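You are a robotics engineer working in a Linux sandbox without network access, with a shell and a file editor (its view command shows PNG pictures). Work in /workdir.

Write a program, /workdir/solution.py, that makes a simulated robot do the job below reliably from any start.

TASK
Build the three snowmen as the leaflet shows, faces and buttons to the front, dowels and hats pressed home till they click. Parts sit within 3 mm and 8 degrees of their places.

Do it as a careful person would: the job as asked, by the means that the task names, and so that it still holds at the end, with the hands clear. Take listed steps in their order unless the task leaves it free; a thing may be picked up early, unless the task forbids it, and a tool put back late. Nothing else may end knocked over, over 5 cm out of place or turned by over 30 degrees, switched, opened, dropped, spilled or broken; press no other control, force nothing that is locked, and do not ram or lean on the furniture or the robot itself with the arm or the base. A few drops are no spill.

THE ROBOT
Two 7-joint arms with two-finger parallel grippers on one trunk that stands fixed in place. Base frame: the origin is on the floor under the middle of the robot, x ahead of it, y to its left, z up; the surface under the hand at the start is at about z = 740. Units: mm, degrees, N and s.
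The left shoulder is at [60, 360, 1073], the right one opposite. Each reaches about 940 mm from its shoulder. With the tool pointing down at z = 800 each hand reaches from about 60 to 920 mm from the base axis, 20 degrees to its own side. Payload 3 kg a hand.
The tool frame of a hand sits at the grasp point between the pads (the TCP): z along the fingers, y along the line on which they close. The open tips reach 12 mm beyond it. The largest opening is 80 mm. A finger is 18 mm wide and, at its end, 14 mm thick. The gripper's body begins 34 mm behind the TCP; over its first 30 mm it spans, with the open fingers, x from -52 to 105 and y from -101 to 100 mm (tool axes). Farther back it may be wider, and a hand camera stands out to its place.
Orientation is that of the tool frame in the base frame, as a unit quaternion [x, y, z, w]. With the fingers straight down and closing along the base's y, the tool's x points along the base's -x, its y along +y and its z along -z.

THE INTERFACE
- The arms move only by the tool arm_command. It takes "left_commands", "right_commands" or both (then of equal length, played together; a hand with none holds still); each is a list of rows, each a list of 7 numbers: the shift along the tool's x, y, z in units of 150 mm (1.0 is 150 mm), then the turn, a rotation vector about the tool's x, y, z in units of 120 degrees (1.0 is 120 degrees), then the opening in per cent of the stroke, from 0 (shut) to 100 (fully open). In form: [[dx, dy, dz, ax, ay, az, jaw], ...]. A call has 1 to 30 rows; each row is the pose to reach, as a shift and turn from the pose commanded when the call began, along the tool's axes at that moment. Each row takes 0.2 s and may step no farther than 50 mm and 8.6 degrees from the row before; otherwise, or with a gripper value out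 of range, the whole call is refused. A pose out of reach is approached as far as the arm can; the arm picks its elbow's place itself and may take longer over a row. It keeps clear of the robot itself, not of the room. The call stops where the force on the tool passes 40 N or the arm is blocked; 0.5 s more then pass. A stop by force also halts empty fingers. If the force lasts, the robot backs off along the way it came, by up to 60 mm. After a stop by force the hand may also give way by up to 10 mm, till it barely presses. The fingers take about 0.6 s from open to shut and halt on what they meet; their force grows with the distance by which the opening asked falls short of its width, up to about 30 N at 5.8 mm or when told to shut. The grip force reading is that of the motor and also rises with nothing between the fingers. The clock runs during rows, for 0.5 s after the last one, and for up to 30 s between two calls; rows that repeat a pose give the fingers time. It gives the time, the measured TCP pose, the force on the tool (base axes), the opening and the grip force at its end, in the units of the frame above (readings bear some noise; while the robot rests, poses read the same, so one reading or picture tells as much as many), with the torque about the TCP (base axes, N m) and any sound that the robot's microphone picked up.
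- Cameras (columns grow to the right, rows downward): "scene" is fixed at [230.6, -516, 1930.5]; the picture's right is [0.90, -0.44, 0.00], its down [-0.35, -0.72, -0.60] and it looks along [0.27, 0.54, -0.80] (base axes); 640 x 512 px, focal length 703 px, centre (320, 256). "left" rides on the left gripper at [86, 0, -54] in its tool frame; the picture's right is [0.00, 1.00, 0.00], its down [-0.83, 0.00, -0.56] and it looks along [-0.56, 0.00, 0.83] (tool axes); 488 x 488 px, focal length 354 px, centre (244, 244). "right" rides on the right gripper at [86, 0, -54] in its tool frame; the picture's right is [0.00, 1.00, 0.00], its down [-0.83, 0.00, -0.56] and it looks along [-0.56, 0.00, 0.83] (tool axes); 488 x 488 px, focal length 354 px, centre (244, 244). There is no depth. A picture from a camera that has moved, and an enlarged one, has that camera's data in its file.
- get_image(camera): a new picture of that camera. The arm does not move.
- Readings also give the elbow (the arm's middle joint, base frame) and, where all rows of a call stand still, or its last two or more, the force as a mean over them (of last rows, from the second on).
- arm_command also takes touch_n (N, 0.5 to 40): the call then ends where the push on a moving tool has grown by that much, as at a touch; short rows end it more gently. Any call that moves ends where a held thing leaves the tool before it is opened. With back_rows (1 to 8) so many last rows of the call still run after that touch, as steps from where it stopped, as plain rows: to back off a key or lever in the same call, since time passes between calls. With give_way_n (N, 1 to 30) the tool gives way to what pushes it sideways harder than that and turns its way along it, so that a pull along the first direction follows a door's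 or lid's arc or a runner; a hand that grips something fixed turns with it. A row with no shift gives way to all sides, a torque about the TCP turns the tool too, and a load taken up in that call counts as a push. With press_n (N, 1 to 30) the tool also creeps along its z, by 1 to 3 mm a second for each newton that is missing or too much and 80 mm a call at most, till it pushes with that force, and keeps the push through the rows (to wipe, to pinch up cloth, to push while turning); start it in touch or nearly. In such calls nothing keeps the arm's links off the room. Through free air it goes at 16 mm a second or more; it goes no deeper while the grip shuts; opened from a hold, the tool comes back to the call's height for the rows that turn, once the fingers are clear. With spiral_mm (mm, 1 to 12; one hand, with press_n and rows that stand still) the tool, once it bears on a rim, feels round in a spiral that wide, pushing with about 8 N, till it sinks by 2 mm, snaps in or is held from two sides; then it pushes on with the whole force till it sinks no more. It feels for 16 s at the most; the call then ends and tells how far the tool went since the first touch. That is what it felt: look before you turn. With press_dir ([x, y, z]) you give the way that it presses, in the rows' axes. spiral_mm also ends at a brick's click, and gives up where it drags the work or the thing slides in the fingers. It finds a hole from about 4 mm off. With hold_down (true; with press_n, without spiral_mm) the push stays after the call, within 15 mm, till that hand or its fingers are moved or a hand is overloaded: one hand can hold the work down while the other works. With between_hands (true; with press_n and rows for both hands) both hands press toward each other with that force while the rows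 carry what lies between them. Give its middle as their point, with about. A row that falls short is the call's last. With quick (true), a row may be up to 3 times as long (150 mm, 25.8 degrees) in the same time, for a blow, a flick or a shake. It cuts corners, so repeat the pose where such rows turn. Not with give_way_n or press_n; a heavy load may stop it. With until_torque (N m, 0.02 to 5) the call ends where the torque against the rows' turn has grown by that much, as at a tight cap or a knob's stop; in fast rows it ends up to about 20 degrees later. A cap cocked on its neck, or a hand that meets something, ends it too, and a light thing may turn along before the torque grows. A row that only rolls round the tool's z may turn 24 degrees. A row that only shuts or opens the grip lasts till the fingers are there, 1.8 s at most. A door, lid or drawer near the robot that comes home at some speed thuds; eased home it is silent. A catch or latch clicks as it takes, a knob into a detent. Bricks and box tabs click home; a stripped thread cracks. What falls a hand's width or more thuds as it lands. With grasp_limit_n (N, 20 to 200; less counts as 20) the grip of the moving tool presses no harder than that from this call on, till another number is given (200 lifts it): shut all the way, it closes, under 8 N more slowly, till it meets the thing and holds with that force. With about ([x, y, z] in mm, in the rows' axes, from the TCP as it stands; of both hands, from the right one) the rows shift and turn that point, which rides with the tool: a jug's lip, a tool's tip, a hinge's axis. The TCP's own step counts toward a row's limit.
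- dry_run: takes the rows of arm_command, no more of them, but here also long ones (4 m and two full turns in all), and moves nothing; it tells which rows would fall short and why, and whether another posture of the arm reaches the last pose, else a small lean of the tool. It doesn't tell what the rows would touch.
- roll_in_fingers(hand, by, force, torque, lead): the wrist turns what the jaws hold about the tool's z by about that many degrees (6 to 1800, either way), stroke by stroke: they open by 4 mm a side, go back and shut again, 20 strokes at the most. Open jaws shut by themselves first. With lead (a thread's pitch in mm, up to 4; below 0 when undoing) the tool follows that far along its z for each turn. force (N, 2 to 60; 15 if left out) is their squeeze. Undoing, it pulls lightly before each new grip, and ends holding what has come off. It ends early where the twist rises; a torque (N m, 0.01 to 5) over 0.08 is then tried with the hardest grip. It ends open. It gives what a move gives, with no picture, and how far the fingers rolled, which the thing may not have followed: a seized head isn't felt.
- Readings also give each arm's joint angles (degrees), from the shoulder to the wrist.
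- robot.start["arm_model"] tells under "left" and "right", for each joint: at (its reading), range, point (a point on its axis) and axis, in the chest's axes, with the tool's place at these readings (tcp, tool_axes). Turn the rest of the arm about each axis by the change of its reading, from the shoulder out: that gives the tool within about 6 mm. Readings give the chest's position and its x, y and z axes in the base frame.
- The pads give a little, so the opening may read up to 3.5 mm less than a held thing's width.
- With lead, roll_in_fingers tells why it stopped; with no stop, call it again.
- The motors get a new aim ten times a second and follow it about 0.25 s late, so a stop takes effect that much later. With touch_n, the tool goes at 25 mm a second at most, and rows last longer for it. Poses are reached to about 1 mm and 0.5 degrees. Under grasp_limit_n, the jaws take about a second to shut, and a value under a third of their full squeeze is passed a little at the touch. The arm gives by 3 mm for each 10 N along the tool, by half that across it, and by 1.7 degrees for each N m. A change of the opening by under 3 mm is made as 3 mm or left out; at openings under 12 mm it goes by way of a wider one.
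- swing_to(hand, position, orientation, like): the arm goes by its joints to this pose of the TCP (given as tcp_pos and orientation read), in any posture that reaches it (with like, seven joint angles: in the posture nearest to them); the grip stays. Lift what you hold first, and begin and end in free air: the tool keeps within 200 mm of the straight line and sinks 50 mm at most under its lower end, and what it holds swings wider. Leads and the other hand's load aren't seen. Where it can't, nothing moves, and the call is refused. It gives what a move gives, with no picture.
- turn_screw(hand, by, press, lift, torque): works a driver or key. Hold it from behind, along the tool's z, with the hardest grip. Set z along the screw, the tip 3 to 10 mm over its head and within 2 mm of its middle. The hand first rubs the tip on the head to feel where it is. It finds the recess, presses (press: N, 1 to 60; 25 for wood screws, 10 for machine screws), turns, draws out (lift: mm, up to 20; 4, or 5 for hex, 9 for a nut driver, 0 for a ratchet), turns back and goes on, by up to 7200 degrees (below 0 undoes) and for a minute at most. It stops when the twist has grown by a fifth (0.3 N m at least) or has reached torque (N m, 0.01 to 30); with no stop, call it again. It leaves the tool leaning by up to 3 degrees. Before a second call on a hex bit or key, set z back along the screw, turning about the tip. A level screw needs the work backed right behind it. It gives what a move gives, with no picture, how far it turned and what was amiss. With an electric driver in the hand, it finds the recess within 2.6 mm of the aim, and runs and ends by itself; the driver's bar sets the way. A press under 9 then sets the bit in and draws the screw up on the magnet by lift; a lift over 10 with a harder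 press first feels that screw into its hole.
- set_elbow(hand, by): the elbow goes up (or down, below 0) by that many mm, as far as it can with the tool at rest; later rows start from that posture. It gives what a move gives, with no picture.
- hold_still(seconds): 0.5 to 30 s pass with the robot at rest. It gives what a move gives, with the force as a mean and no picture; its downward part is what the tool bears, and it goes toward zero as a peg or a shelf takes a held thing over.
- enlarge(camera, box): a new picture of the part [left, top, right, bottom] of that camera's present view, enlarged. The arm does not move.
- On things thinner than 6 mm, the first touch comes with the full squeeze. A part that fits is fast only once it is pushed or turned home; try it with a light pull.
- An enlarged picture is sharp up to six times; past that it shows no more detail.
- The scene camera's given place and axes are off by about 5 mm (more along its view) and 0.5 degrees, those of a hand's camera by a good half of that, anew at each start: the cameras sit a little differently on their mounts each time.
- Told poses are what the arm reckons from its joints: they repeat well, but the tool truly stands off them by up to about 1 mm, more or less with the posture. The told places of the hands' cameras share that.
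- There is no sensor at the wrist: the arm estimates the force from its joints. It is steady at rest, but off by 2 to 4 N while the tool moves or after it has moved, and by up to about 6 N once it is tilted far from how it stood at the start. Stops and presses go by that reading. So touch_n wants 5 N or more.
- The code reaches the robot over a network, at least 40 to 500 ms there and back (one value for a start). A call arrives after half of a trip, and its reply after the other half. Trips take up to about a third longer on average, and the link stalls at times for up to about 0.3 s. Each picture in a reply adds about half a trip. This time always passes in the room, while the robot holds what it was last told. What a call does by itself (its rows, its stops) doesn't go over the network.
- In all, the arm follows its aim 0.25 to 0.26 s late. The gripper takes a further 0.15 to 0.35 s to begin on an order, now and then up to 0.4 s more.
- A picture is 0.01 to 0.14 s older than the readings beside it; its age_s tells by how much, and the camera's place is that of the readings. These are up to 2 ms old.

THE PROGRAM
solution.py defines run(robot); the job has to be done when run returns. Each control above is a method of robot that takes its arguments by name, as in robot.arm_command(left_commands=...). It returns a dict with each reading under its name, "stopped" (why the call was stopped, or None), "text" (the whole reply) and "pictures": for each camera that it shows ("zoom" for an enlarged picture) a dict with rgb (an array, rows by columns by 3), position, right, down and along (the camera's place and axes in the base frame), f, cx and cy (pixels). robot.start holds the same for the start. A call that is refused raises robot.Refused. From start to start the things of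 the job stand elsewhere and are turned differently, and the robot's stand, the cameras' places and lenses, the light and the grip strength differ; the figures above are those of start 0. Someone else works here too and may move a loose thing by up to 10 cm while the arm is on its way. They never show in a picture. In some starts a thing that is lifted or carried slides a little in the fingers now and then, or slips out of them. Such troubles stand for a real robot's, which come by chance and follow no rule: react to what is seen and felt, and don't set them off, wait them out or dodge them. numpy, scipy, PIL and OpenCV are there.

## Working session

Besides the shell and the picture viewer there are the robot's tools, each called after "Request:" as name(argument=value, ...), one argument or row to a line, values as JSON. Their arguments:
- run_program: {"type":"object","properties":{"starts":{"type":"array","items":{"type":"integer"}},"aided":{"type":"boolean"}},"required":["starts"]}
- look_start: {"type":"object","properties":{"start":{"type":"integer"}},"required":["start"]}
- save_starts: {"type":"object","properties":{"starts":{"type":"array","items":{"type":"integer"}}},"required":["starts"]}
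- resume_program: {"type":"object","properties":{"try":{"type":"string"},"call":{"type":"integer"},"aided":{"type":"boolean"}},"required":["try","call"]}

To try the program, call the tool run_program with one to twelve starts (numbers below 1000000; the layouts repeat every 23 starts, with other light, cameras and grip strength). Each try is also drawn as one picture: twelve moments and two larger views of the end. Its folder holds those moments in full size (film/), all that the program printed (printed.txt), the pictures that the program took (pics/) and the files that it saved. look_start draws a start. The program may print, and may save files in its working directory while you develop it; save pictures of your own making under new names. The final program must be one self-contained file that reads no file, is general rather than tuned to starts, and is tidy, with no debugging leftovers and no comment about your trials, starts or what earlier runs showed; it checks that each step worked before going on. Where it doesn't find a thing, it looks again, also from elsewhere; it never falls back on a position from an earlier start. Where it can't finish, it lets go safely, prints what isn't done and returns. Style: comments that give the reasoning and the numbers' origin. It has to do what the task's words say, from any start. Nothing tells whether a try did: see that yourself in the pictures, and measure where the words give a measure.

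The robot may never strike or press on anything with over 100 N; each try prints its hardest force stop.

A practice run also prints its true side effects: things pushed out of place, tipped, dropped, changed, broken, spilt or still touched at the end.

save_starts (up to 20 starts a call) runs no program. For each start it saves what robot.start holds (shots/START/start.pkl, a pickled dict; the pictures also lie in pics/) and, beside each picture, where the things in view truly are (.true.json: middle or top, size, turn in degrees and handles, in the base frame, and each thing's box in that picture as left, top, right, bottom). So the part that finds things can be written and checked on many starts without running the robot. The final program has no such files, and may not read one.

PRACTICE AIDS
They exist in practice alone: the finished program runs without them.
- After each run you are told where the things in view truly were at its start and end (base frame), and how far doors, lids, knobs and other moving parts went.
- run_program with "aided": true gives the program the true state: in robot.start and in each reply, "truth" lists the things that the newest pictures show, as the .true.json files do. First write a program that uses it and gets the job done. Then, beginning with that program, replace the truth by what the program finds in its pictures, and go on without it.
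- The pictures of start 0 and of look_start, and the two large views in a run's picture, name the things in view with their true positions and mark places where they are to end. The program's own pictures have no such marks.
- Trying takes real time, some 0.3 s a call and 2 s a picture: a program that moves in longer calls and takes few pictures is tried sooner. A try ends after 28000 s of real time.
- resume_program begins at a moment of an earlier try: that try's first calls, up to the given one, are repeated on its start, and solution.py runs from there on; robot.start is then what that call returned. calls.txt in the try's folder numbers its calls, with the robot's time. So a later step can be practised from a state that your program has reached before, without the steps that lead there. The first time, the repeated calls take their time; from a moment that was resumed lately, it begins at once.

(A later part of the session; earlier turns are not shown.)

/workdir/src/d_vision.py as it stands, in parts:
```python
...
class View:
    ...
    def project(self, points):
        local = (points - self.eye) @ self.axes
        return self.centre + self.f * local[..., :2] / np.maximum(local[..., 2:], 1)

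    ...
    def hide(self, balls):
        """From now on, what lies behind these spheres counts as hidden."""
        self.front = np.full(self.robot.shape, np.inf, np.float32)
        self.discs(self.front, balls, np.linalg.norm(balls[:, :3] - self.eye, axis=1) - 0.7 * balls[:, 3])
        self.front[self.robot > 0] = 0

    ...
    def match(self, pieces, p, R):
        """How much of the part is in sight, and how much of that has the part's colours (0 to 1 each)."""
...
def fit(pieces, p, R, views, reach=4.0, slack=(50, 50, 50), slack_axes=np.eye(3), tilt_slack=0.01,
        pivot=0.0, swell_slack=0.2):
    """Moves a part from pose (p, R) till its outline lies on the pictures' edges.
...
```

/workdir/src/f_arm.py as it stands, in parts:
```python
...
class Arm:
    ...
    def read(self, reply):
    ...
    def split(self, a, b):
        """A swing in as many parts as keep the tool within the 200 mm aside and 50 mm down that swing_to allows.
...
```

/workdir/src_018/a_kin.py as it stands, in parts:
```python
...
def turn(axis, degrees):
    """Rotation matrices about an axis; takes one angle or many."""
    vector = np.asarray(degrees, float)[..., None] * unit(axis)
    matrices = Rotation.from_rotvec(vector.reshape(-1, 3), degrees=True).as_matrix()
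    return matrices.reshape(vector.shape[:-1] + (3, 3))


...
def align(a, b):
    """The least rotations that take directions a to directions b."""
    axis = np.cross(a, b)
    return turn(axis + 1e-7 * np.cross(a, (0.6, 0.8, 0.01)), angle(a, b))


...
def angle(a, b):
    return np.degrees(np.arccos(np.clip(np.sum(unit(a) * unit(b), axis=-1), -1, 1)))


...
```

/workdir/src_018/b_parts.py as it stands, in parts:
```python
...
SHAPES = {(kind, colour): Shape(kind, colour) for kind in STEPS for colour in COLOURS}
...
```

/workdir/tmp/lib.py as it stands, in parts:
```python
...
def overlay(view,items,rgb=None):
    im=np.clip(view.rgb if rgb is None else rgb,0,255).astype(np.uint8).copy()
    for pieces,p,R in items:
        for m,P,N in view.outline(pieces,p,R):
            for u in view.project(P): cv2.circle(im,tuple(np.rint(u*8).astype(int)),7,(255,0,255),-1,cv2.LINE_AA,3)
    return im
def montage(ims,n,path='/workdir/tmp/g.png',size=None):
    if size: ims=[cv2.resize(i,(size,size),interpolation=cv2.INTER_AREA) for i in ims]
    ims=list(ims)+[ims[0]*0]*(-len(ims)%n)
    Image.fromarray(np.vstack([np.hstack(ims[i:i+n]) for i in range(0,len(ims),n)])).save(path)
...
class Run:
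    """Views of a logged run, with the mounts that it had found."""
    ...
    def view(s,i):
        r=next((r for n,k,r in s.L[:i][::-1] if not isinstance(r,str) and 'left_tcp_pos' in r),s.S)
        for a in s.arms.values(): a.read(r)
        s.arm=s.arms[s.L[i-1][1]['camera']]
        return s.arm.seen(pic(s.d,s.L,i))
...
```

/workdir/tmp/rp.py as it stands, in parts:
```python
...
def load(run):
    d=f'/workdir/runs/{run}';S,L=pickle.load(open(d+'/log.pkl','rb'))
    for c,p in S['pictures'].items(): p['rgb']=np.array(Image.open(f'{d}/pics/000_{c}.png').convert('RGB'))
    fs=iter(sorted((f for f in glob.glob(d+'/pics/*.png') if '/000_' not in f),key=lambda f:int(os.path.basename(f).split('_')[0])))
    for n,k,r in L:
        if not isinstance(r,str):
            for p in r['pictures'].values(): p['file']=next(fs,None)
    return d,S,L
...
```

```bash
cd /workdir && cat src/f_arm.py
```

```text
# ---------------------------------------------------------------- one arm

class Trouble(Exception):
    """A step went wrong; the job looks again and tries anew."""


class Arm:
    """Moves one arm clear of the bench, and takes pictures with its camera."""

    # Starting postures for the search: three elbow swivels, both wrist bends, three rolls of the hand.
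    SEEDS = np.array([(-swivel, 20, swivel, 115, bend, 50, roll)
                      for swivel in (-35, 0, 35) for bend in (-50, 50) for roll in (-165, -45, 75)], float)

    def __init__(self, robot, side, bench):
        self.robot, self.side, self.bench = robot, side, bench
        start = robot.start
        self.chain = Chain(start['arm_model'][side], start['chest position'], start['chest axes'])
        self.limbs = self.limb_spheres()
        self.other = None
        self.mount, self.white = np.zeros(6), NEUTRAL       # the camera's errors, till it is calibrated
        self.held = self.hold = None        # the thing in the fingers, and its pose in the tool frame
        self.pick = self.meant = None       # where it was taken, and the hold that was planned
        self.jaw = self.gripped = WIDEST    # the opening asked for, and that read at the last grasp
        self.shunned = np.zeros((0, 7))     # postures that couldn't be got to, or that have led to a bump
        self.read(start)
        self.aim = self.p, self.R

    def limb_spheres(self):
        """Spheres round the links, as (link, spheres in the model's posture); sizes from pictures."""
        points, axes = self.chain.points, self.chain.axes
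        shoulder, bend, elbow, wrist, flange = points[[1, 2, 3, 5, 6]]
        forearm = axes[4] * np.sign(axes[4] @ (wrist - elbow))
        back = -self.chain.tool_axes[:, 2]
        return [(2, np.array([(*shoulder + (bend - shoulder) * share, 65) for share in (0.5, 0.75, 1)])),
                (3, np.array([(*elbow + side * axes[3], 62) for side in (-50, 50)]
                             + [(*wrist - run * forearm, 62) for run in (240, 310, 380)])),
                (4, np.array([(*wrist - run * forearm - side * axes[5], 50)
                              for run, side in ((0, 0), (0, 75), (80, 75), (160, 50))])),
                (5, np.array([(*flange + run * back, 50) for run in (70, 115)]))]

    def spheres(self, q):
        R, t = self.chain.links(q)
        return np.concatenate([carried(balls, t[:, link], R[:, link]) for link, balls in self.limbs], axis=1)

    def body(self):
        """Spheres round the whole arm as it stands now."""
        hand = np.array([(0, y, -70, 50) for y in (-65, 0, 65)] + [(0, 0, -15, 55), (85, 0, -65, 30)], float)
        return np.vstack([self.spheres(self.q)[0], carried(hand, self.p, self.R)])

    def read(self, reply):
        self.p = np.array(reply[self.side + '_tcp_pos'], float)
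        self.R = Rotation.from_quat(reply[self.side + '_orientation']).as_matrix()
        self.q = np.array(reply[self.side + '_joint angles'], float)
        self.width, self.squeeze = reply[self.side + '_grip_width'], reply[self.side + '_finger_force']
        if self.held:
            self.held.p, self.held.R = self.p + self.R @ self.hold[0], self.R @ self.hold[1]
        return reply

    def has_lost(self):
        """The fingers close further once a hard part has left them; a soft one pushes back with about 2 N."""
        return self.squeeze < 0.55 if self.held.shape.is_soft else self.width < self.gripped / 2

    # ---- planning

    def limb_room(self, q):
        """Clearance of the links, less 15 mm since the elbow doesn't follow the plan exactly."""
        balls, others = self.spheres(q), np.vstack([TRUNK, self.other.body(), self.bench.balls([self.held])])
        return np.minimum(self.bench.room(balls), between(balls, others)) - 15

    def clearance(self, q):
        """Clearance of the whole arm and what it holds, in each posture."""
        p, R = self.chain.tool(q)
        hand = carried(np.array([(0, y, -60, 75) for y in (-50, 50)], float), p, R)
        least = [self.limb_room(q), between(hand, np.vstack([TRUNK, self.other.body()])),
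                 self.bench.hand_room(p, R, max(self.jaw, self.width), [self.held])]
        if self.held:
            balls = carried(carried(self.held.shape.balls, *self.hold), p, R)
            least += [self.bench.room(balls), between(balls, self.bench.balls([self.held]))]
        return np.min(least, axis=0)

    def reaches(self, p, R):
        """A quick first test of tool poses, by the wrist, which lies 207 mm behind the TCP.

        It has to be within the 807 mm that the arm's links add up to, and clear of the furniture.
        """
        wrist = p - 207 * R[..., 2]
        room = np.min([box.distance(self.bench.local(wrist)) for box in OBSTACLES], axis=0)
        return (np.linalg.norm(wrist - self.chain.points[1], axis=-1) < 800) & (room > 60)

    def postures(self, p, R, way=()):
        """For each tool pose: a posture that reaches it, and its cost (inf if there is none).

        With `way`, a list of shifts from the poses, the tool has to pass all these places in straight
        moves, and the posture is that at the last. The cost is seconds of travel plus a toll for strained joints.
        """
        chain = self.chain
        wrist = p - 207 * R[:, :, 2] - chain.points[1]
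        heading = np.degrees(np.arctan2(wrist[:, 1], wrist[:, 0])) * chain.axes[0, 2]
        seeds = self.SEEDS + heading[:, None, None] * np.eye(7)[0]
        seeds = np.concatenate([seeds, np.broadcast_to(self.q, (len(p), 1, 7))], axis=1)
        pose = np.repeat(np.nonzero(self.reaches(p, R))[0], seeds.shape[1])
        q, toll = seeds[np.unique(pose)].reshape(-1, 7), np.zeros(len(pose))
        best, cost = np.zeros((len(p), 7)), np.full(len(p), np.inf)
        for i, shift in enumerate([0, *way]):
            if not len(q):
                return best, cost
            q, miss = chain.solve(q, (p + shift)[pose], R[pose], 6 if i else 24, keep=6 if i else 9)
            pose, q, toll = (values[miss < 1] for values in (pose, q, toll))
            if len(q):
                room = self.limb_room(q)
                margin = np.minimum(q - chain.low, chain.high - q)
                strain = (np.maximum(0, 25 - margin) ** 2).sum(axis=1) / 100
                strain += np.maximum(0, 30 - room) / 15 + np.maximum(0, 8 - room)
                toll = np.maximum(toll, strain)
                pose, q, toll = (values[room > 0] for values in (pose, q, toll))
        # Postures near the seeds' plain one keep the elbow up and the moves between them short.
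        total = toll + np.abs(q - self.q).max(axis=1, initial=0) / 40 + (np.abs(q[:, 2]) + np.abs(q[:, 4]) / 2) / 60
        total += np.maximum(0, np.abs(q[:, 2]) - 75) / 4 + 40 * (cdist(q, self.shunned, 'chebyshev') < 14).sum(axis=1)
        for i in np.argsort(-total):
            best[pose[i]], cost[pose[i]] = q[i], total[i]
        return best, cost

    def swing_room(self, a, b):
        """Least clearance while the joints go straight from a to b, but for that near a tight start or end."""
        q = np.linspace(a, b, 3 + int(np.abs(b - a).max() / 2))     # 2 degrees move the hand by up to 30 mm
        room = self.clearance(q)
        at_ends, tight = room[[0, -1]], np.minimum(room[1:], room[:-1]) < 30
        if room.min() > 0 and tight.any():
            finer = np.linspace(q[:-1][tight], q[1:][tight], 5)[1:4].reshape(-1, 7)
            q, room = np.vstack([q, finer]), np.append(room, self.clearance(finer))
        # The arm strays from the line by next to nothing at its ends, and the more the farther from them.
        due = (at_ends - 1.5 + 0.5 * cdist(q, [a, b], 'chebyshev')).min(axis=1)
        return room[room < due].min(initial=FAR)

    def detours(self, goal, spread, random):
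        """Postures at both ends of a swing and in between, with the tool raised and moved aside by chance."""
        shares = np.vstack([np.zeros((8, 7)), np.ones((8, 7)), random.uniform(0.1, 0.9, (16, 7))])
        q = self.q + (goal - self.q) * shares
        p, R = self.chain.tool(q)
        p += random.normal(0, spread, p.shape) + random.uniform(20, 240, (len(p), 1)) * Z
        return self.chain.solve(q + random.normal(0, spread / 8, q.shape), p, R, 8, keep=6)[0]

    def route(self, goal, refused=()):
        """The quickest chain of free swings to a posture. Where it finds none, it tries wider and passes closer."""
        random = np.random.default_rng(len(refused))
        nodes, rooms = np.array([self.q, goal]), {}
        for spread, margin in (0, 22), (20, 22), (50, 22), (70, 16), (90, 11), (90, 7), (120, 4):
            if spread:
                nodes = np.vstack([nodes, self.detours(goal, spread, random)])
            room = self.clearance(nodes)
            seconds = 1.5 + cdist(nodes, nodes, 'chebyshev') / 40       # as timed: 40 degrees a second
            seconds[2 + np.nonzero(room[2:] < margin)[0]] = np.inf
            for ends in refused:
                start, end = cdist(ends, nodes, 'chebyshev') < 4
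                seconds[np.ix_(end, start)] = np.inf
            # Only the swings of the best chain so far are tested; 60 tests take about a second.
            for _ in range(60):
                before = dijkstra(seconds, indices=1, return_predecessors=True)[1]
                if before[0] < 0:
                    break
                path = [0]
                while path[-1] != 1:
                    path.append(before[path[-1]])
                for a, b in zip(path, path[1:]):
                    if (a, b) not in rooms:
                        rooms[a, b] = self.swing_room(nodes[a], nodes[b])
                    if rooms[a, b] < margin:
                        seconds[b, a] = np.inf
                        break
                else:
                    return [q for a, b in zip(path, path[1:]) for q in self.split(nodes[a], nodes[b])]
        self.shun(goal)
        raise Trouble('no free way for the arm')

    def split(self, a, b):
        """A swing in as many parts as keep the tool within the 200 mm aside and 50 mm down that swing_to allows.

        The robot may also change the tool's lean evenly and not as the joints would; the two have to be alike.
        """
        p, R = self.chain.tool(np.linspace(a, b, 15))
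        aside = np.linalg.norm(p - np.linspace(p[0], p[-1], 15), axis=1).max()
        down = p[[0, -1], 2].min() - p[:, 2].min()
        if aside < 170 and down < 35 and angle(R[:, 2], np.linspace(R[0, 2], R[-1, 2], 15)).max() < 4:
            return [b]
        return self.split(a, (a + b) / 2) + self.split((a + b) / 2, b)

    # ---- moving

    def swing(self, goal):
        """Goes through free air to a posture, by another way if the robot refuses one."""
        refused = []
        while len(refused) < 4:
            for q in self.route(goal, refused):
                before = self.q
                try:
                    stopped = self.swing_straight(q)
                except self.robot.Refused:
                    refused.append([before, q])
                    break
                if stopped and 'left the tool' not in stopped:
                    # It has met something unknown, and backs off the way it came.
                    self.shun(goal)
                    with suppress(self.robot.Refused):
                        self.swing_straight(before)
                if stopped:
                    raise Trouble(stopped)
            else:
                return
        self.shun(goal)
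        raise Trouble('the robot refuses the way')

    def swing_straight(self, q):
        """Returns why the move was stopped, if it was."""
        (p,), (R,) = self.chain.tool(q)
        reply = self.read(self.robot.swing_to(hand=self.side, position=p.tolist(), like=q.tolist(),
                                              orientation=Rotation.from_matrix(R).as_quat().tolist()))
        self.aim = (self.p, self.R) if reply['stopped'] else (p, R)
        return reply['stopped']

    def hang_at(self, place):
        """Brings the hand to a place, its fingers down and its camera toward the trunk."""
        if np.linalg.norm(self.p - place) > 10:
            (q,), (cost,) = self.postures(np.array([place], float), hand_axes([180], [0]))
            if np.isinf(cost):
                raise Trouble(f'the {self.side} arm cannot get out of the way')
            self.swing(q)

    def shun(self, q):
        self.shunned = np.vstack([self.shunned, q])

    def line(self, p, R=None, pace=30.0, jaw=None, **options):
        """Goes straight to a pose by `pace` mm a row at most, there sets the opening if one is given."""
        p0, R0 = self.aim
        R = R0 if R is None else R
        shift, spin = (p - p0) @ R0, turn_between(R0, R) @ R0
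        count = int(min(np.ceil(max(np.linalg.norm(shift) / pace, np.linalg.norm(spin) / 6)), 29))
        steps = [((i + 1) / count, self.jaw) for i in range(count)]
        if jaw is not None or not steps:
            self.jaw = self.jaw if jaw is None else min(jaw, WIDEST)
            steps.append((1, self.jaw))
        rows = [[*(share * shift / 150).tolist(), *(share * spin / 120).tolist(), 100 * float(opening) / WIDEST]
                for share, opening in steps]
        reply = self.read(self.robot.arm_command(**{self.side + '_commands': rows}, **options))
        # Rows count from the pose last commanded; a stop or a press makes that the pose reached.
        self.aim = (self.p, self.R) if reply['stopped'] or 'press_n' in options else (p, R)
        return reply

    def feel(self, p, R=None, force=7, pace=30.0):
        """Goes straight toward a pose till it meets something.

        The force reading jumps by some newtons as a move begins, so a stop far from the goal is tried again.
        """
        last = np.inf
        while True:
            reply = self.line(p, R, pace, touch_n=force)
            left = np.linalg.norm(self.p - p)
            if not reply['stopped'] or left < 3 or left > last - 1.5 or 'left the tool' in reply['stopped']:
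                return reply
            last = left

    def holding(self, p, R):
        """The tool's pose when the part that it holds has this one."""
        tool = R @ self.hold[1].T
        return p - tool @ self.hold[0], tool

    def grip(self, jaw):
        return self.line(self.aim[0], jaw=jaw)

    def pinch(self, width):
        """Grips a soft part with about 2 N. Where the fingers overshoot or press too little, they open and try again."""
        for share in 0.91, 0.895, 0.895, 0.88:
            replies = [self.grip(jaw) for jaw in (width + 1, share * width, share * width)]
            if self.width > (share - 0.01) * width and self.squeeze > 1.4 and not replies[-1]['stopped']:
                return

    # ---- looking

    def view(self, point=None, radius=None):
        """A picture from this hand: the whole one, or one enlarged to show `radius` round a point."""
        if point is None:
            reply = self.robot.get_image(camera=self.side)
        else:
            lean = self.R @ turn(Y, -CAMERA_LEAN)
            local = (point - self.p - self.R @ CAMERA_PLACE) @ lean
            half = int(np.clip(354 * (radius + 4) / max(local[2], 1), 42, 244))
            middle = np.clip(244 + 354 * np.array([local[1], -local[0]]) / max(local[2], 1), half, 488 - half)
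            left, top = int(middle[0]) - half, int(middle[1]) - half
            reply = self.robot.enlarge(camera=self.side, box=[left, top, left + 2 * half, top + 2 * half])
        return self.seen(reply['pictures'][self.side if point is None else 'zoom'])

    def seen(self, picture):
        """The camera is placed by the tool's reading, so that the arm's own small errors cancel in a grasp."""
        view = View(dict(picture, position=self.p + self.R @ CAMERA_PLACE), self.mount, self.white)
        for box in fingers(self.width):
            grown = box.middle + (box.grid() - box.middle) * (1 + 1.2 / box.half)
            view.paint(view.robot, self.p + grown @ self.R.T, 1)
        others = self.other.body()
        view.discs(view.robot, others, np.ones(len(others)))
        view.hide(self.bench.balls())
        return view

    def camera_poses(self, point, azimuth, elevation, distance):
        """Tool poses whose camera looks at the point along these headings and dips; both ways up."""
        R = np.concatenate([hand_axes(azimuth + 180, elevation - 90 + CAMERA_LEAN),
                            hand_axes(azimuth, 90 - elevation + CAMERA_LEAN)])
        sight = np.tile(direction(azimuth, -elevation) * np.reshape(distance, (-1, 1)), (2, 1))
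        return point - sight - R @ CAMERA_PLACE, R
```

```bash
cd /workdir && cat > tmp/t60.py <<'EOF'
exec(open('/workdir/tmp/lib.py').read())
import os
rows=[]
for run in sorted(os.listdir('runs')):
    if run[:3] not in('015','016','017','018'): continue
    try: d,S,L=load(run)
    except Exception as e: continue
    cur=None
    for l in open(d+'/dev.txt'):
        m=re.match(r'\[(\d+)-(\d+)\] t\d+ grasp (\w+) (\w+) (\w+) (\w+) .*hold \[(.*?)\]',l)
        if m:
            cur=(m[3],m[4],m[5],int(m[2]),np.array(m[7].split(),float)) if m[4]=='dowel' else None; n=0; continue
        m=re.match(r'\[(\d+)-(\d+)\] t\d+ gauge_hold hold \[(.*?)\] axis (\[.*?\])',l)
        if m and cur:
            i=int(m[2]);side=cur[2]
            r=next(r for n_,k,r in L[:i][::-1] if not isinstance(r,str) and 'left_tcp_pos' in r)
            p=np.array(r[side+'_tcp_pos']);R=Rotation.from_quat(r[side+'_orientation']).as_matrix()
            T=[t for t in (L[i-1][2].get('truth') or []) if cur[0] in t['name'] and 'dowel' in t['name']]
            hold=np.array(m[3].split(),float);ax=np.array(eval(m[4]))
            sh=SHAPES['dowel',cur[0]]
            if T:
                c=np.array(T[0]['centre']);est=p+R@hold+R@ax*(sh.low+sh.high)/2
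                e=(est-c)@R
                # in-plane error at the centre, across the dowel
                across=np.array([ax[2],0,-ax[0]])
                print(run,cur[0],i,L[i-1][0][:4],n,'ax',ax[0],'estTilt %.1f'%angle(R@ax,Z),'T',T[0]['tilt'],'err across %.1f y %.1f along %.1f'%(e@across,e[1],e@ax))
            n+=1
EOF
python3 tmp/t60.py > tmp/o60.txt; wc -l tmp/o60.txt; awk '{a=$(NF-4); if (a<0)a=-a; if (a>1.8) print}' tmp/o60.txt
```

```text
251 tmp/o60.txt
015_start24 red 50 enla 1 ax 0.667 estTilt 0.3 T 0 err across 2.3 y 0.5 along 1.5
015_start24 green 71 enla 1 ax -0.012 estTilt 0.5 T 1 err across 2.6 y -0.1 along 1.5
015_start40 blue 86 get_ 0 ax 0.018 estTilt 1.1 T 0 err across 3.7 y -0.1 along 0.4
015_start44 green 66 get_ 0 ax 0.099 estTilt 0.6 T 1 err across 2.7 y 0.5 along 0.1
015_start44 green 68 enla 1 ax 0.097 estTilt 0.3 T 1 err across 1.9 y 0.2 along 0.4
016_start46 red 80 get_ 0 ax 0.858 estTilt 90.9 T 89 err across -2.5 y -0.6 along 0.6
016_start46 blue 210 get_ 0 ax 0.305 estTilt 0.2 T 0 err across 2.1 y -0.4 along -0.5
016_start50 red 76 get_ 0 ax -0.923 estTilt 88.9 T 90 err across 2.1 y -0.8 along 3.9
016_start50 red 104 get_ 0 ax 0.9 estTilt 1.7 T 177 err across 11.5 y 0.1 along -119.1
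016_start50 red 106 enla 1 ax 0.906 estTilt 0.7 T 175 err across 11.2 y 0.3 along -121.2
016_start51 green 69 get_ 0 ax 0.036 estTilt 2.1 T 1 err across 4.7 y -1.4 along -0.6
016_start56 red 91 get_ 0 ax 0.996 estTilt 89.4 T 93 err across -4.6 y -0.9 along 0.1
016_start65 green 91 get_ 0 ax -0.995 estTilt 96.0 T 100 err across 4.2 y 0.5 along 0.1
016_start65 green 225 get_ 0 ax 0.902 estTilt 1.8 T 14 err across -15.1 y 0.3 along 2.0
016_start65 green 227 enla 1 ax 0.902 estTilt 0.1 T 15 err across -15.8 y -0.2 along 1.9
016_start65 green 233 get_ 2 ax 0.906 estTilt 0.5 T 16 err across -15.6 y 0.3 along 2.1
016_start65 green 235 enla 3 ax 0.906 estTilt 0.1 T 15 err across -15.2 y 0.3 along 1.5
016_start65 green 241 get_ 4 ax 0.911 estTilt 0.7 T 16 err across -15.7 y -0.1 along 1.5
016_start65 green 243 enla 5 ax 0.911 estTilt 0.0 T 16 err across -16.2 y -0.2 along 2.0
016_start65 green 252 get_ 6 ax 0.88 estTilt 86.1 T 106 err across -20.9 y 0.7 along -2.5
017_start49 green 67 get_ 0 ax 0.082 estTilt 1.1 T 0 err across 2.4 y -0.4 along 0.1
017_start50 red 99 get_ 0 ax 0.802 estTilt 12.6 T 8 err across -5.7 y -0.4 along 4.0
017_start50 red 101 enla 1 ax 0.804 estTilt 0.2 T 4 err across -4.6 y -0.2 along 4.8
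017_start50 red 107 get_ 2 ax 0.801 estTilt 0.3 T 4 err across -5.1 y 0.2 along 10.1
017_start50 red 109 enla 3 ax 0.803 estTilt 0.1 T 4 err across -5.8 y -0.0 along 11.7
017_start50 red 115 get_ 4 ax 0.802 estTilt 0.2 T 5 err across -6.2 y -0.2 along 10.4
017_start50 red 117 enla 5 ax 0.804 estTilt 0.4 T 6 err across -6.6 y -0.9 along 9.7
017_start50 red 147 get_ 0 ax 0.908 estTilt 1.6 T 3 err across 2.1 y -1.2 along 0.7
017_start50 red 149 enla 1 ax 0.914 estTilt 0.8 T 2 err across 2.7 y -1.4 along 1.0
017_start50 red 155 get_ 2 ax 0.923 estTilt 1.7 T 3 err across 4.5 y -0.9 along 0.3
017_start50 red 157 enla 3 ax 0.928 estTilt 0.6 T 4 err across 5.5 y -1.9 along 0.8
017_start56 red 80 get_ 0 ax 0.967 estTilt 86.7 T 90 err across -3.6 y -0.8 along -0.7
017_start56 red 127 get_ 0 ax 0.014 estTilt 0.7 T 3 err across 4.5 y -1.4 along -3.1
017_start56 red 129 enla 1 ax 0.016 estTilt 0.1 T 2 err across 4.2 y -0.8 along -2.9
018_start71 green 66 enla 1 ax 0.093 estTilt 0.3 T 1 err across 2.7 y -0.1 along -0.4
018_start72 green 66 get_ 0 ax 0.178 estTilt 4.5 T 1 err across 5.2 y -0.6 along 0.6
018_start73 green 66 enla 1 ax 0.201 estTilt 0.6 T 0 err across 2.0 y -0.8 along -1.3
018_start74 green 87 get_ 0 ax 0.416 estTilt 6.4 T 0 err across 7.5 y 0.3 along 0.9
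018_start74 green 89 enla 1 ax 0.324 estTilt 5.9 T 7 err across 2.2 y -0.4 along 2.4
018_start74 green 95 get_ 2 ax 0.455 estTilt 8.4 T 1 err across 10.8 y -0.1 along 0.6
018_start74 green 97 enla 3 ax 0.335 estTilt 7.6 T 9 err across 2.5 y 0.5 along 1.2
018_start74 green 103 get_ 4 ax 0.491 estTilt 9.6 T 2 err across 11.5 y -0.2 along 2.3
018_start74 green 105 enla 5 ax 0.353 estTilt 8.7 T 12 err across 3.5 y -0.7 along 3.1
018_start74 blue 145 get_ 0 ax 0.178 estTilt 1.9 T 1 err across 2.3 y -0.1 along -0.7
```

```bash
cd /workdir && cat > tmp/t61.py <<'EOF'
exec(open('/workdir/tmp/lib.py').read())
run=Run('018_start74')
ims=[]
for i in 87,95,103:
    v=run.view(i);arm=run.arm;sh=SHAPES['dowel','green']
    ax=np.array([0.30,0,-0.954]);hold=np.array([0,0,3.5])
    p=arm.p+arm.R@hold;R=align(Z,arm.R@ax)
    v.hide(np.zeros((0,4)))
    for slack,drop,tilt in [([.6]*3,0,0)]+[((.9,.9,6),d,t) for d in(0,6,-6) for t in(-7,0,7)]:
        f=fit(sh.pieces,p-drop*Z,turn(arm.R[:,1],tilt)@R,[v],4.0,slack,np.eye(3),4)
        print(i,drop,tilt,'sup %.2f'%f.support,(f.p-arm.p)@arm.R,arm.R.T@f.R[:,2], 'swell %.2f'%f.swell)
    foot=p+sh.low*R[:,2];u=v.project(foot).astype(int)
    im=np.clip(v.rgb,0,255).astype(np.uint8);o=overlay(v,[(sh.pieces,p,R)])
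    for a in im,o: ims.append(cv2.resize(a[u[1]-50:u[1]+70,u[0]-60:u[0]+60],(360,360),interpolation=cv2.INTER_CUBIC))
montage(ims,2)
EOF
python3 tmp/t61.py
```

```text
87 0 0 sup 0.60 [-0.26 -0.09  3.3 ] [ 0.3   0.01 -0.95] swell -0.31
87 0 -7 sup 0.75 [0.36 0.06 1.8 ] [ 0.41  0.   -0.91] swell -0.27
87 0 0 sup 0.60 [-0.37 -0.1   3.33] [ 0.3   0.01 -0.95] swell -0.31
87 0 7 sup 0.39 [-0.6   0.5   4.99] [ 0.18  0.01 -0.98] swell -0.16
87 6 -7 sup 0.62 [0.17 0.05 1.91] [ 0.42  0.   -0.91] swell -0.23
87 6 0 sup 0.61 [-0.58 -0.24  3.53] [ 0.3   0.01 -0.95] swell -0.29
87 6 7 sup 0.41 [-0.83  0.44  5.26] [ 0.17  0.01 -0.98] swell -0.16
87 -6 -7 sup 0.76 [0.56 0.06 1.65] [ 0.41  0.   -0.91] swell -0.27
87 -6 0 sup 0.66 [-0.16 -0.    3.22] [ 0.31 -0.01 -0.95] swell -0.24
87 -6 7 sup 0.58 [-0.37  0.1   4.24] [ 0.23 -0.01 -0.97] swell -0.26
95 0 0 sup 0.50 [-0.26  0.09  3.31] [ 0.3   0.01 -0.95] swell -0.26
95 0 -7 sup 0.66 [0.38 0.12 1.87] [ 0.41  0.   -0.91] swell -0.25
95 0 0 sup 0.50 [-0.27  0.61  3.16] [ 0.29  0.01 -0.96] swell -0.24
95 0 7 sup 0.42 [-0.65  0.72  4.96] [ 0.18  0.01 -0.98] swell -0.27
95 6 -7 sup 0.53 [0.17 0.13 2.63] [ 0.38 -0.   -0.93] swell -0.10
95 6 0 sup 0.68 [-0.63  0.2   3.58] [ 0.29 -0.01 -0.96] swell -0.24
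95 6 7 sup 0.41 [-0.9   0.78  5.24] [ 0.18  0.01 -0.98] swell -0.27
95 -6 -7 sup 0.67 [0.59 0.11 1.7 ] [ 0.41  0.   -0.91] swell -0.26
95 -6 0 sup 0.50 [-0.06  0.57  2.97] [ 0.29  0.01 -0.96] swell -0.26
95 -6 7 sup 0.41 [-0.42  0.73  4.69] [ 0.18  0.01 -0.98] swell -0.28
103 0 0 sup 0.53 [-0.25  0.11  3.32] [ 0.3   0.01 -0.96] swell -0.20
103 0 -7 sup 0.73 [0.47 0.06 1.68] [ 0.42  0.   -0.91] swell -0.24
103 0 0 sup 0.56 [-0.26  0.55  3.16] [ 0.3   0.01 -0.96] swell -0.17
103 0 7 sup 0.47 [-0.6   0.44  4.59] [ 0.21  0.01 -0.98] swell -0.23
103 6 -7 sup 0.75 [-1.32  0.01  6.14] [ 0.43  0.   -0.9 ] swell -0.26
103 6 0 sup 0.65 [-0.54  0.75  3.51] [ 0.27  0.01 -0.96] swell -0.20
103 6 7 sup 0.47 [-0.83  0.41  4.83] [ 0.21  0.01 -0.98] swell -0.22
103 -6 -7 sup 0.73 [ 0.57 -0.13  1.53] [ 0.41  0.   -0.91] swell -0.33
103 -6 0 sup 0.56 [-0.02  0.5   2.95] [ 0.3   0.01 -0.96] swell -0.19
103 -6 7 sup 0.48 [-0.37  0.51  4.39] [ 0.21  0.01 -0.98] swell -0.24
```

View /workdir/tmp/g.png

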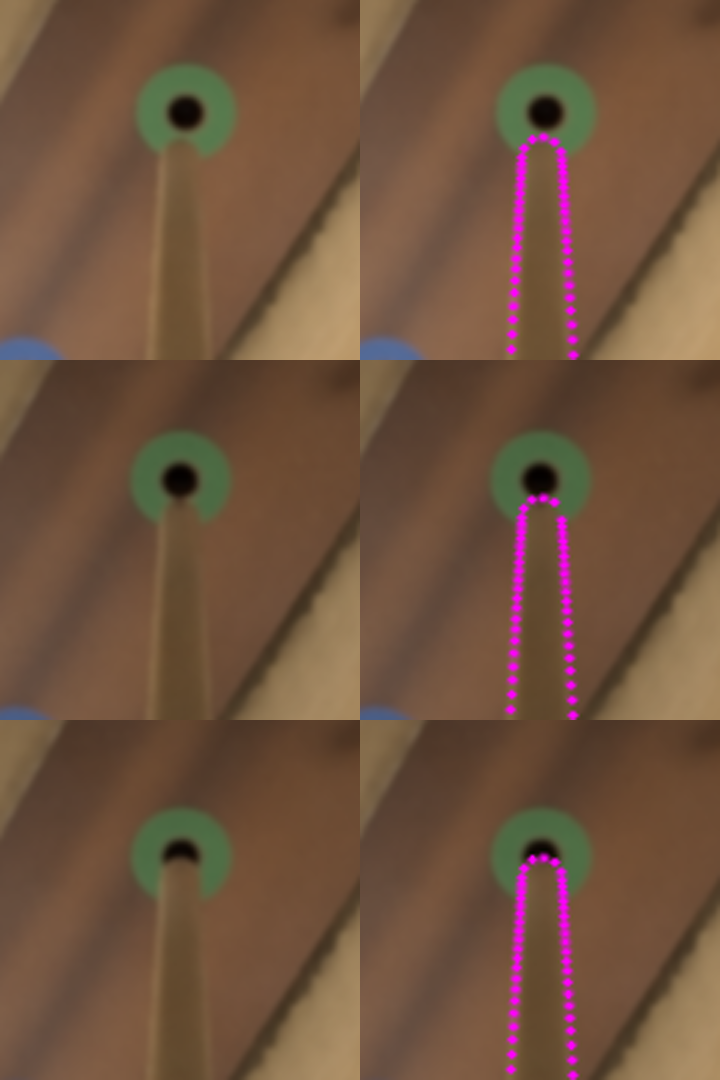

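```bash
cd /workdir && cat src/e_find.py; nproc
```

```text
# ---------------------------------------------------------------- finding the base and the parts

def find_base(view):
    """Origin and axes of the base, from three painted rings in a row at the right distances; or None."""
    spots = []
    for colour in COLOURS:
        places = [(view.at_height(blob.mean(axis=0), BASE_TOP), len(blob)) for blob in view.blobs(colour)]
        spots.append([place for place, area in places if 100 < area * view.pixel(place) ** 2 < 700])
    found, least = None, 7.0
    for red, green, blue in product(*spots):
        origin, along = (red + blue) / 2 * (1, 1, 0), unit(red - blue)
        expected = origin + BASE_TOP * Z + np.outer(list(SOCKET_ALONG.values()), along)
        error = np.linalg.norm(expected - (red, green, blue), axis=1).max()
        if error < least:
            found, least = (origin, np.column_stack([np.cross(along, Z), along, Z])), error
    return found


def find_socket(view, colour, near, reach=4.0):
    return fit(disc(colour, SOCKET_RING), near, np.eye(3), [view], reach, slack=(20, 20, 0.01), swell_slack=0.5)


def calibrate(views, bench):
    """A camera's mount error, and the base's pose with it, from the rings in pictures from several sides."""
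    seen = []
    for view in views:
        origin, axes = find_base(view) or (bench.origin, bench.axes)
        for colour, along in SOCKET_ALONG.items():
            ring = find_socket(view, colour, origin + along * axes[:, 1] + BASE_TOP * Z)
            if ring.support > 0.7 and view.shows(ring.p + circle(SOCKET_RING, 8)).all():
                seen.append((view, along, view.project(ring.p)))
    if len(seen) < 9:
        return None

    def misses(x):
        """In units of what is to be expected: 0.3 mm for a ring, and the mount's and the table's given errors."""
        out = [x[:3] / (3, 3, 6), x[3:6] / 0.35, [(x[8] - BASE_TOP) / 0.7]]
        for view, along, uv in seen:
            view.remount(x[:6])
            ring = x[6:9] + along * direction(90 + x[9], 0)
            out.append((view.project(ring) - uv) * view.pixel(ring) / 0.3)
        return np.concatenate(out)

    heading = np.degrees(np.arctan2(bench.axes[1, 0], bench.axes[0, 0]))
    x = least_squares(misses, np.r_[np.zeros(6), bench.point(0, 0, BASE_TOP), heading], loss='soft_l1', f_scale=2).x
    return x[:6], x[6:9] * (1, 1, 0), turn(Z, x[9])


def white_in(views, bench):
    """How a camera sees white in this light. The board round the base tells, as it is lit like the parts."""
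    x, y = grid((-95, -80, -65, 65, 80, 95), np.arange(-150, 150, 6))
    points = bench.origin + np.column_stack([x, y, BOARD_TOP + 0 * x]) @ bench.axes.T
    board = np.median(np.vstack([sample(view.rgb, view.project(points))[view.shows(points)] for view in views]), axis=0)
    return NEUTRAL * board / board[1] / BOARD_TINT


def open_table(view, bench):
    """Pixels that show the table, and no furniture, robot, painted ring or known part."""
    columns, rows = np.meshgrid(*(np.arange(1.5, size, 4) for size in view.size))
    uv = np.stack([columns, rows], axis=-1)
    rays, ground = view.ray(uv), view.at_height(uv, TABLE_TOP + 10)
    free = bench.on_table(ground) & (rays[..., 2] < -0.3)
    for box in OBSTACLES:
        if box.middle[2] + box.half[2] > RACK_TOP:
            entry = box.entry(bench.local(view.eye), rays @ bench.axes, grown=6)
            free &= entry > np.linalg.norm(ground - view.eye, axis=-1)
    free = cv2.resize(free.astype(np.uint8), view.size.tolist(), interpolation=cv2.INTER_NEAREST)
    balls = np.vstack([bench.balls()] + [(*bench.socket(colour), SOCKET_RING) for colour in COLOURS]) + (0, 0, 0, 2.5)
    view.discs(free, balls, np.zeros(len(balls)))
    for thing in bench.things:
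        view.paint(free, thing.p + thing.shape.points @ thing.R.T, 0)
    return (free > 0) & (view.robot == 0)


def resting(bench, view, uv, stand):
    """Where an origin seen at that pixel is, if it stands so high over a surface; one place for each surface."""
    places = []
    for top in sorted({box.middle[2] + box.half[2] for box in SURFACES}):
        place = view.at_height(uv, top + stand)
        if bench.on_table(place) and bench.ground(place) <= top and (bench.ground(place + circle(7, 6)) == top).any():
            places.append(place)
    return places


def size_up(bench, views, p, radius, reach):
    """The bead whose size suits a round outline near p, with its place on the surface under it."""
    uv, found = views[0].project(p), []
    for shape in sorted(BEAD_SHAPES, key=lambda shape: abs(shape.radius - radius))[:1]:
        for place in resting(bench, views[0], uv, 0.93 * shape.radius):
            for _ in range(2):
                result = fit(shape.pieces, place, np.eye(3), views, reach, (20, 20, 1.5), swell_slack=5)
                measured = shape.radius + result.swell
                before, shape = shape, min(BEAD_SHAPES, key=lambda shape: abs(shape.radius - measured))
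                place = views[0].at_height(views[0].project(result.p), place[2] + shape.radius - before.radius)
            found.append((result.support, shape, result.p))
    return max(found, key=lambda entry: entry[0], default=(0, None, None))


def discover_beads(bench, view, free):
    white = ((view.share['white'] > 0.5) & (view.share['hat'] < 0.5) & free).astype(np.uint8)
    filled = np.zeros_like(white)
    cv2.drawContours(filled, cv2.findContours(cv2.morphologyEx(white, cv2.MORPH_OPEN, np.ones((5, 5))),
                                              cv2.RETR_EXTERNAL, cv2.CHAIN_APPROX_SIMPLE)[0], -1, 1, -1)
    depth = cv2.distanceTransform(filled, cv2.DIST_L2, 5)
    for _ in range(14):
        _, pixels, _, uv = cv2.minMaxLoc(depth)
        if pixels < 5:
            return
        cv2.circle(depth, uv, int(1.6 * pixels), 0, -1)
        place = view.at_height(uv, TABLE_TOP + 25)
        radius = pixels * view.pixel(place) * (view.ray(uv) @ view.axes[:, 2]) ** 0.3
        if radius > 6:
            support, shape, p = size_up(bench, [view], place, radius + 1, 6)
            if support > 0.5:
                shown, alike = view.match(shape.pieces, p, np.eye(3))
                if shown > 0.6 and alike > 0.6:
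                    yield Thing(shape, p, np.eye(3))


def refit(bench, thing, views, reach=4.0):
    """A fit with the freedom that the part has where it is: on its surface, or about a dowel's foot."""
    shape, flat = thing.shape, abs(thing.R[2, 2]) > 0.999
    if thing.is_standing_dowel():
        play = 0.3 if thing.built else 1.5
        return fit(shape.pieces, thing.p, thing.R, views, reach, (play, play, 0.7), tilt_slack=2, pivot=shape.low)
    if bench.engaged(thing):
        return fit(shape.pieces, thing.p, thing.R, views, reach, (0.7, 0.7, 1.2))
    sink = thing.p[2] - bench.ground(thing.p) - shape.stand(thing.R)
    p, play = (thing.p - sink * Z, 0.4) if flat and thing.oriented and abs(sink) < 3 else (thing.p, 1.2)
    return fit(shape.pieces, p, thing.R, views, reach, (20, 20, play if shape.is_bead else 0.3),
               tilt_slack=0.01 if flat or shape.is_bead else 0.3, swell_slack=0.3 if thing.named else 1.0)


def band_shows(thing, views):
    """Only the band tells whose hat it is; from above it hardly shows."""
    band = []
    for view in views:
        pieces, labels, _ = view.draw(thing.shape.pieces, thing.p, thing.R)
        band += list(view.share[thing.shape.colour][labels == 1 + pieces.index(thing.shape.pieces[1])])
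    return sum(band) > max(25, 0.4 * len(band))


def likeliest(bench, view, options):
    """That of the guessed parts which the picture bears out best once it is fitted, if any."""
    options.sort(key=lambda thing: -view.match(thing.shape.pieces, thing.p, thing.R)[1])
    best, most = None, 0.0
    for thing in options[:8]:
        thing.p, thing.R, support, swell = refit(bench, thing, [view], 5)
        shown, alike = view.match(thing.shape.pieces, thing.p, thing.R)
        score = support + alike - abs(swell) / 4
        if shown > 0.7 and support > 0.5 and alike > 0.45 and score > most:
            best, most = thing, score
    if best and best.shape.kind == 'hat':
        best.named = band_shows(best, [view])
    return best


def discover_standing_dowels(bench, view, _):
    """Dowels stand in the rack's holes, or loose in a socket."""
    feet = [bench.point(RACK.middle[0], y, RACK_FLOOR) for y in RACK_HOLES]
    feet += [bench.socket(colour) - SOCKET_DEPTH / 2 * Z for colour in COLOURS]
    for colour in COLOURS:
        dowel = SHAPES['dowel', colour]
        tips = [(view.at_height(blob.mean(axis=0), foot[2] - dowel.low), foot)
                for blob in view.blobs(colour) for foot in feet]
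        yield likeliest(bench, view, [Thing(dowel, tip, align(Z, tip - foot))
                                      for tip, foot in tips if np.linalg.norm((tip - foot)[:2]) < 14])


def patches_of(view, shape, free):
    """Middles (pixels) of the free patches that have about the size and the colour of a scarf, hat or dowel's tip."""
    blobs = [(blob.mean(axis=0), len(blob)) for blob in view.blobs(shape.pieces[-1].material, free)]
    least = 200 if shape.kind == 'hat' else 50
    return [uv for uv, count in blobs if least < count * view.pixel(view.at_height(uv, BASE_TOP)) ** 2 < 2500]


def discover_upright(bench, view, free):
    """Hats and scarves that stand as they came."""
    for shapes in [[SHAPES['hat', colour] for colour in COLOURS]] + [[SHAPES['scarf', colour]] for colour in COLOURS]:
        for uv in patches_of(view, shapes[0], free):
            yield likeliest(bench, view, [Thing(shape, place - (shape.low + shape.high) / 2 * Z, np.eye(3)) for shape in shapes
                                          for place in resting(bench, view, uv, (shape.high - shape.low) / 2)])


def observe(bench, view, held=None):
    """Brings the bench up to date with a whole picture: drops what is gone, and adds what is new."""
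    certain = [thing for thing in bench.things
               if thing is held or thing.built or thing.named and bench.engaged(thing)]
    for thing in [thing for thing in bench.things if thing not in certain]:
        view.hide(bench.balls([thing]))
        shown, alike = view.match(thing.shape.pieces, thing.p, thing.R)
        pixel = view.pixel(thing.p)
        if shown < 0.6 or not in_sight(bench, view.eye, thing.p):
            continue
        result = refit(bench, thing, [view])
        moved = np.linalg.norm(result.p - thing.p) > 4 + 2 * max(pixel, min(thing.pixel, 2))
        if alike < 0.35 or moved and result.support > 0.5:
            bench.things.remove(thing)
        elif result.support > 0.5:
            certain.append(thing)
            if pixel < 1.3 * thing.pixel or np.linalg.norm(result.p - thing.p) > 2 + 2 * pixel:
                thing.p, thing.R, thing.pixel = result.p, result.R, pixel
    for discover in (discover_standing_dowels, discover_upright, discover_beads):
        view.hide(bench.balls())
        for thing in filter(None, discover(bench, view, open_table(view, bench))):
            balls = thing.balls()[None]
            # Parts touch at most; one that would lie inside another, or in the furniture, is a false sighting.
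            if min(between(balls, bench.balls())[0], bench.room(balls, OBSTACLES[1:])[0] + 6) > -4:
                twin = [other for other in bench.things if other.shape is thing.shape and thing.named and other.named]
                if not any(other in certain or other.pixel < view.pixel(thing.p) / 2 for other in twin):
                    bench.things = [other for other in bench.things if other not in twin] + [thing]
                    thing.pixel = view.pixel(thing.p)
    for thing in bench.things:
        if not thing.oriented and thing.hint is None:
            view.hide(bench.balls([thing]))
            spots = [spot for colour in COLOURS + ('orange',) for spot in spots_on(view, thing, colour, 0.1)]
            thing.hint = unit(np.mean(spots, axis=0)) if spots else None


def in_sight(bench, eye, point):
    """Whether no furniture stands between."""
    ray = unit(point - eye) @ bench.axes
    return all(box.entry(bench.local(eye), ray) > np.linalg.norm(point - eye) - 15 for box in OBSTACLES)


def patches_on(view, thing, material, border):
    """Middles (pixels) of the patches of a material on a bead, up to `border` mm beyond its outline."""
    inside = np.zeros_like(view.robot)
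    view.paint(inside, thing.p + circle(thing.shape.radius + border, 32) @ align(Z, view.eye - thing.p).T, 1)
    inside = (inside > 0) & (view.front > np.linalg.norm(thing.p - view.eye) - thing.shape.radius)
    least = 2.0 / view.pixel(thing.p) ** 2
    return np.array([blob.mean(axis=0) for blob in view.blobs(material, inside) if len(blob) > least]).reshape(-1, 2)


def spots_on(view, thing, material, least_facing):
    """Directions from a bead's middle to the spots of a material that face the camera."""
    rays = view.ray(patches_on(view, thing, material, 0.5))
    nearest = view.eye + rays * (rays @ (thing.p - view.eye))[:, None] - thing.p
    facing = np.sqrt(np.maximum(0, 1 - np.sum(nearest ** 2, axis=1) / thing.shape.radius ** 2))
    return (nearest / thing.shape.radius - facing[:, None] * rays)[facing > least_facing]


def find_hole(views, p, radius, axis=None, spread=8.0):
    """A bead's axis (either way along it) from the rim of its hole, and how clear the rim is (0 to 1)."""
    def clearness(axes, step):
        frames, scores = align(Z, axes), np.zeros((len(views), len(axes)))
        for score, view in zip(scores, views):
            ends = axes * np.sign(axes @ (view.eye - p))[:, None] * BEAD_FLAT * radius
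            near = np.sum(unit(ends) * unit(view.eye - p - ends), axis=1) > 0.3
            if near.any():
                offset = max(step, 0.8 * view.pixel(p))
                inner, outer = (p + ends[near, None] + circle(BEAD_MOUTH + side, 24) @ frames[near].transpose(0, 2, 1)
                                for side in (-offset, offset))
                uv = view.project(inner), view.project(outer)
                # The hole is darker than its flat rim; an eighth is a clear step. Buttons are dark but coloured.
                darker = np.clip((sample(view.light, uv[1]) - sample(view.light, uv[0])) / 0.12, -1, 1)
                plain = sample(view.share['white'], uv[1]) * sample(view.share['white'] + view.share['black'], uv[0])
                score[near] = np.mean(darker * plain * view.shows(outer), axis=1)
        return scores

    if axis is None:
        axes = dome(3500)
        axis, spread = axes[(np.maximum(clearness(axes, 0.9), 0) ** 2).sum(axis=0).argmax()], 3.0
    for spread, step in ((spread, 0.6), (spread / 5, 0.35)):
        axes = unit(np.column_stack([*grid(*[np.radians(np.linspace(-spread, spread, 15))] * 2), np.ones(225)]))
        axes = axes @ align(Z, axis).T
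        scores = clearness(axes, step)
        total = (np.maximum(scores, 0) ** 2).sum(axis=0)
        axis = unit(np.maximum(total - 0.9 * total.max(), 1e-9) @ axes)
    return axis, scores[:, total.argmax()].max()


def read_marks(views, thing, shapes, axis, head_start=0.0, materials=COLOURS + ('black', 'orange')):
    """Which of these beads, which way up on the axis and how turned, puts its spots where the pictures have them.

    Returns (score, shape, orientation) for each bead and way up, the best first. A spot where it should be
    counts for up to one, and one that is missing or too many counts one against. A bead with its top along
    the axis has the `head_start` over one upside down.
    """
    readings, p = [], thing.p
    for shape, (up, score) in product(shapes, ((axis, 0.0), (-axis, -head_start))):
        R = align(Z, up) @ turn(Z, np.arange(0, 360, 0.5))
        readings.append([np.full(len(R), score), shape, R])
    for view in views:
        seen = {material: patches_on(view, thing, material, 13 if material == 'orange' else 2)
                for material in materials}
        plain = {colour: len(spots_on(view, thing, colour, 0.45)) * (colour in materials) for colour in COLOURS}
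        for score, shape, R in readings:
            unexplained = sum(plain.values())
            for material, place in [mark for mark in shape.marks if mark[0] in materials]:
                points = p + R @ place
                facing = np.sum(unit(points - p) * unit(view.eye - points), axis=1)
                weight = np.clip((facing + 0.3 * (material == 'orange') - 0.15) / 0.3, 0, 1) * view.shows(points)
                apart = cdist(view.project(points), seen[material]).min(axis=1, initial=1e4) * view.pixel(p)
                # A spot is found to about a millimetre, or to 4 degrees round a large bead.
                near = 1 / (1 + (apart / max(1.8, 0.1 * shape.radius)) ** 2)
                score += weight * (2 * near - 1)
                if plain.get(material):
                    unexplained = unexplained - (weight > 0) * (apart < 4)
            score -= np.maximum(unexplained, 0)
    return sorted(((score.max(), shape, R[score.argmax()]) for score, shape, R in readings), key=lambda entry: -entry[0])


def centred(view, thing):
    """The view, shifted so that the bead is just where it is believed to be; two postures differ by a millimetre."""
    slack_axes = align(Z, view.eye - thing.p)
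    result = fit(thing.shape.pieces, thing.p, thing.R, [view], 3.0, (3, 3, 0.01), slack_axes, swell_slack=0.5)
    view = copy(view)
    view.eye = view.eye + (thing.p - result.p) * (result.support > 0.4)
    return view


def read_bead(bench, views, thing, shapes):
    """Places, names and orients a bead from close pictures, as far as they allow. Returns the outline's support."""
    if thing.named:
        thing.p, _, support, _ = refit(bench, thing, views)
    else:
        support, shape, p = size_up(bench, views, thing.p, thing.shape.radius, 4)
        thing.shape, thing.p = (shape, p) if shape else (thing.shape, thing.p)
    shifted = [centred(view, thing) for view in views]
    axis, clear = find_hole(shifted, thing.p, thing.shape.radius)
    if support < 0.4 or clear < 0.3:
        return support
    # A bead lies on a flat end or on a facet, which gives its tilt better than the hole's rim does.
    axis = axis if axis[2] > 0 else -axis
    rest = min(thing.shape.rests, key=lambda tilt: abs(tilt - angle(axis, Z)))
    if abs(rest - angle(axis, Z)) < 13:
        axis = direction(np.degrees(np.arctan2(axis[1], axis[0])), 90 - rest)
    expected = thing.expected
    as_left = expected is not None and abs(axis @ expected[:, 2]) > 0.9
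    axis = -axis if as_left and axis @ expected[:, 2] < 0 else axis
    thing.R = align(Z, axis)
    shapes = [thing.shape] if thing.named else [shape for shape in shapes if abs(shape.radius - thing.shape.radius) < 2.6]
    # One that lies as the hand has left it keeps its top, unless the spots clearly show that this was mistaken.
    readings = read_marks(shifted, thing, shapes, axis, 1.2 * as_left)
    if readings and readings[0][0] > 0:
        (score, shape, R), rival = readings[0], readings[1][0]
        thing.hint = R[:, 0]
        # Spots seen at the bead's limb are placed badly, and don't tell top from bottom.
        if min(angle(R[:, 0], view.eye - thing.p) for view in views) < 62 and score > max(0.45, rival + 0.6):
            thing.shape, thing.R, thing.named, thing.oriented = shape, R, True, True
    if not thing.oriented and as_left and (expected[2, 0] < -0.4 or len(views) >= 3):
        # Its spots are out of sight, so its turn is taken from the hand as well.
        thing.R, thing.oriented = align(expected[:, 2], axis) @ expected, True
    if thing.oriented:
        thing.p = refit(bench, thing, views).p
    return support


def triangulate(bench, views, material, p):
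    """The middle of the free patch of a material near p, from the pictures that show it; None if only one does."""
    rays = [view.ray(np.argwhere((view.share[material] > 0.5) & open_table(view, bench))[:, ::-1]) for view in views]
    for reach in 40, 30, 25:
        across, eyes = [], []
        for view, all_rays in zip(views, rays):
            near = all_rays[np.linalg.norm(np.cross(all_rays, p - view.eye), axis=1) < reach]
            if len(near) * view.pixel(p) ** 2 > 40:
                middle = unit(near.mean(axis=0))
                across.append(np.eye(3) - np.outer(middle, middle))
                eyes.append(view.eye)
        if len(eyes) < 2:
            return None
        p = np.linalg.solve(sum(across) + 1e-3 * np.eye(3), np.einsum('nij,nj->i', across, eyes) + 1e-3 * p)
    return p


def laid(bench, shape, p, R):
    """The pose nearest to (p, R) in which a part lies still on the surface under it."""
    axis = R[:, 2]
    rest = min(shape.rests, key=lambda tilt: abs(tilt - angle(axis, Z)))
    R = align(axis, direction(np.degrees(np.arctan2(axis[1], axis[0])), 90 - rest)) @ R
    return np.append(p[:2], bench.ground(p) + shape.stand(R)), R


def read_part(bench, views, shapes, near):
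    """The scarf, hat or dowel near a place, in whatever pose it has fallen, from close pictures; or None."""
    middle = triangulate(bench, views, shapes[0].pieces[-1].material, near)
    if middle is None:
        return None
    guesses = [(shape, middle - axis * (shape.painted[0].span[0] + shape.high) / 2, align(Z, axis))
               for shape in shapes for axis in np.vstack([dome(60)] if shape.is_soft else [dome(60), -dome(60)])]
    guesses.sort(key=lambda guess: -sum(view.cover(guess[0].painted, *guess[1:]) for view in views))
    # A neighbour of the same colour draws the middle aside, so it is also tried upright just where it was expected.
    guesses[7:] = [(shape, *laid(bench, shape, p, np.eye(3))) for shape in shapes for p in (middle, near)]
    found = []
    for shape, p, R in guesses:
        p, R, _, _ = fit(shape.painted, p, R, views, 5.0, (10, 10, 10), tilt_slack=12)
        # The short painted tip leaves a dowel's slope in doubt; the faint bare shaft has to settle it.
        for slope in (-14, -7, 0, 7, 14) if shape.kind == 'dowel' else [0]:
            sloped = turn(unit(np.cross(Z, R[:, 2]) + 1e-9), slope) @ R
            found.append((0.0, shape, fit(shape.pieces, p, sloped, views, 5.0, (10, 10, 10), tilt_slack=12)))
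        # Most parts lie flat and don't lean on anything, and then their height and tilt are known exactly.
        for slack in 12, 3, 0.01:
            result = fit(shape.pieces, *laid(bench, shape, p, R), views, 5.0, (10, 10, 0.1), tilt_slack=slack)
            p, R = result.p, result.R
        found.append((0.12, shape, result))
    # A true fit has some 80 % of its outline borne out; one with less is only taken after a third picture.
    best, most, least = None, 0.0, 0.75 if len(views) < 3 else 0.45
    for bonus, shape, (p, R, support, _) in found:
        thing, alike = Thing(shape, p, R), np.mean([view.match(shape.pieces, p, R)[1] for view in views])
        # It can neither be sunk into the table nor hang in the air.
        balls = thing.balls()[None]
        rests = bench.room(balls, SURFACES)[0] > -5 and min(bench.room(balls)[0], between(balls, bench.balls())[0]) < 2
        if rests and support > least and alike > 0.5 and support + alike + bonus > most:
            best, most = thing, support + alike + bonus
    if best and len(shapes) > 1:
        best.named = band_shows(best, views)
    return best
2
```

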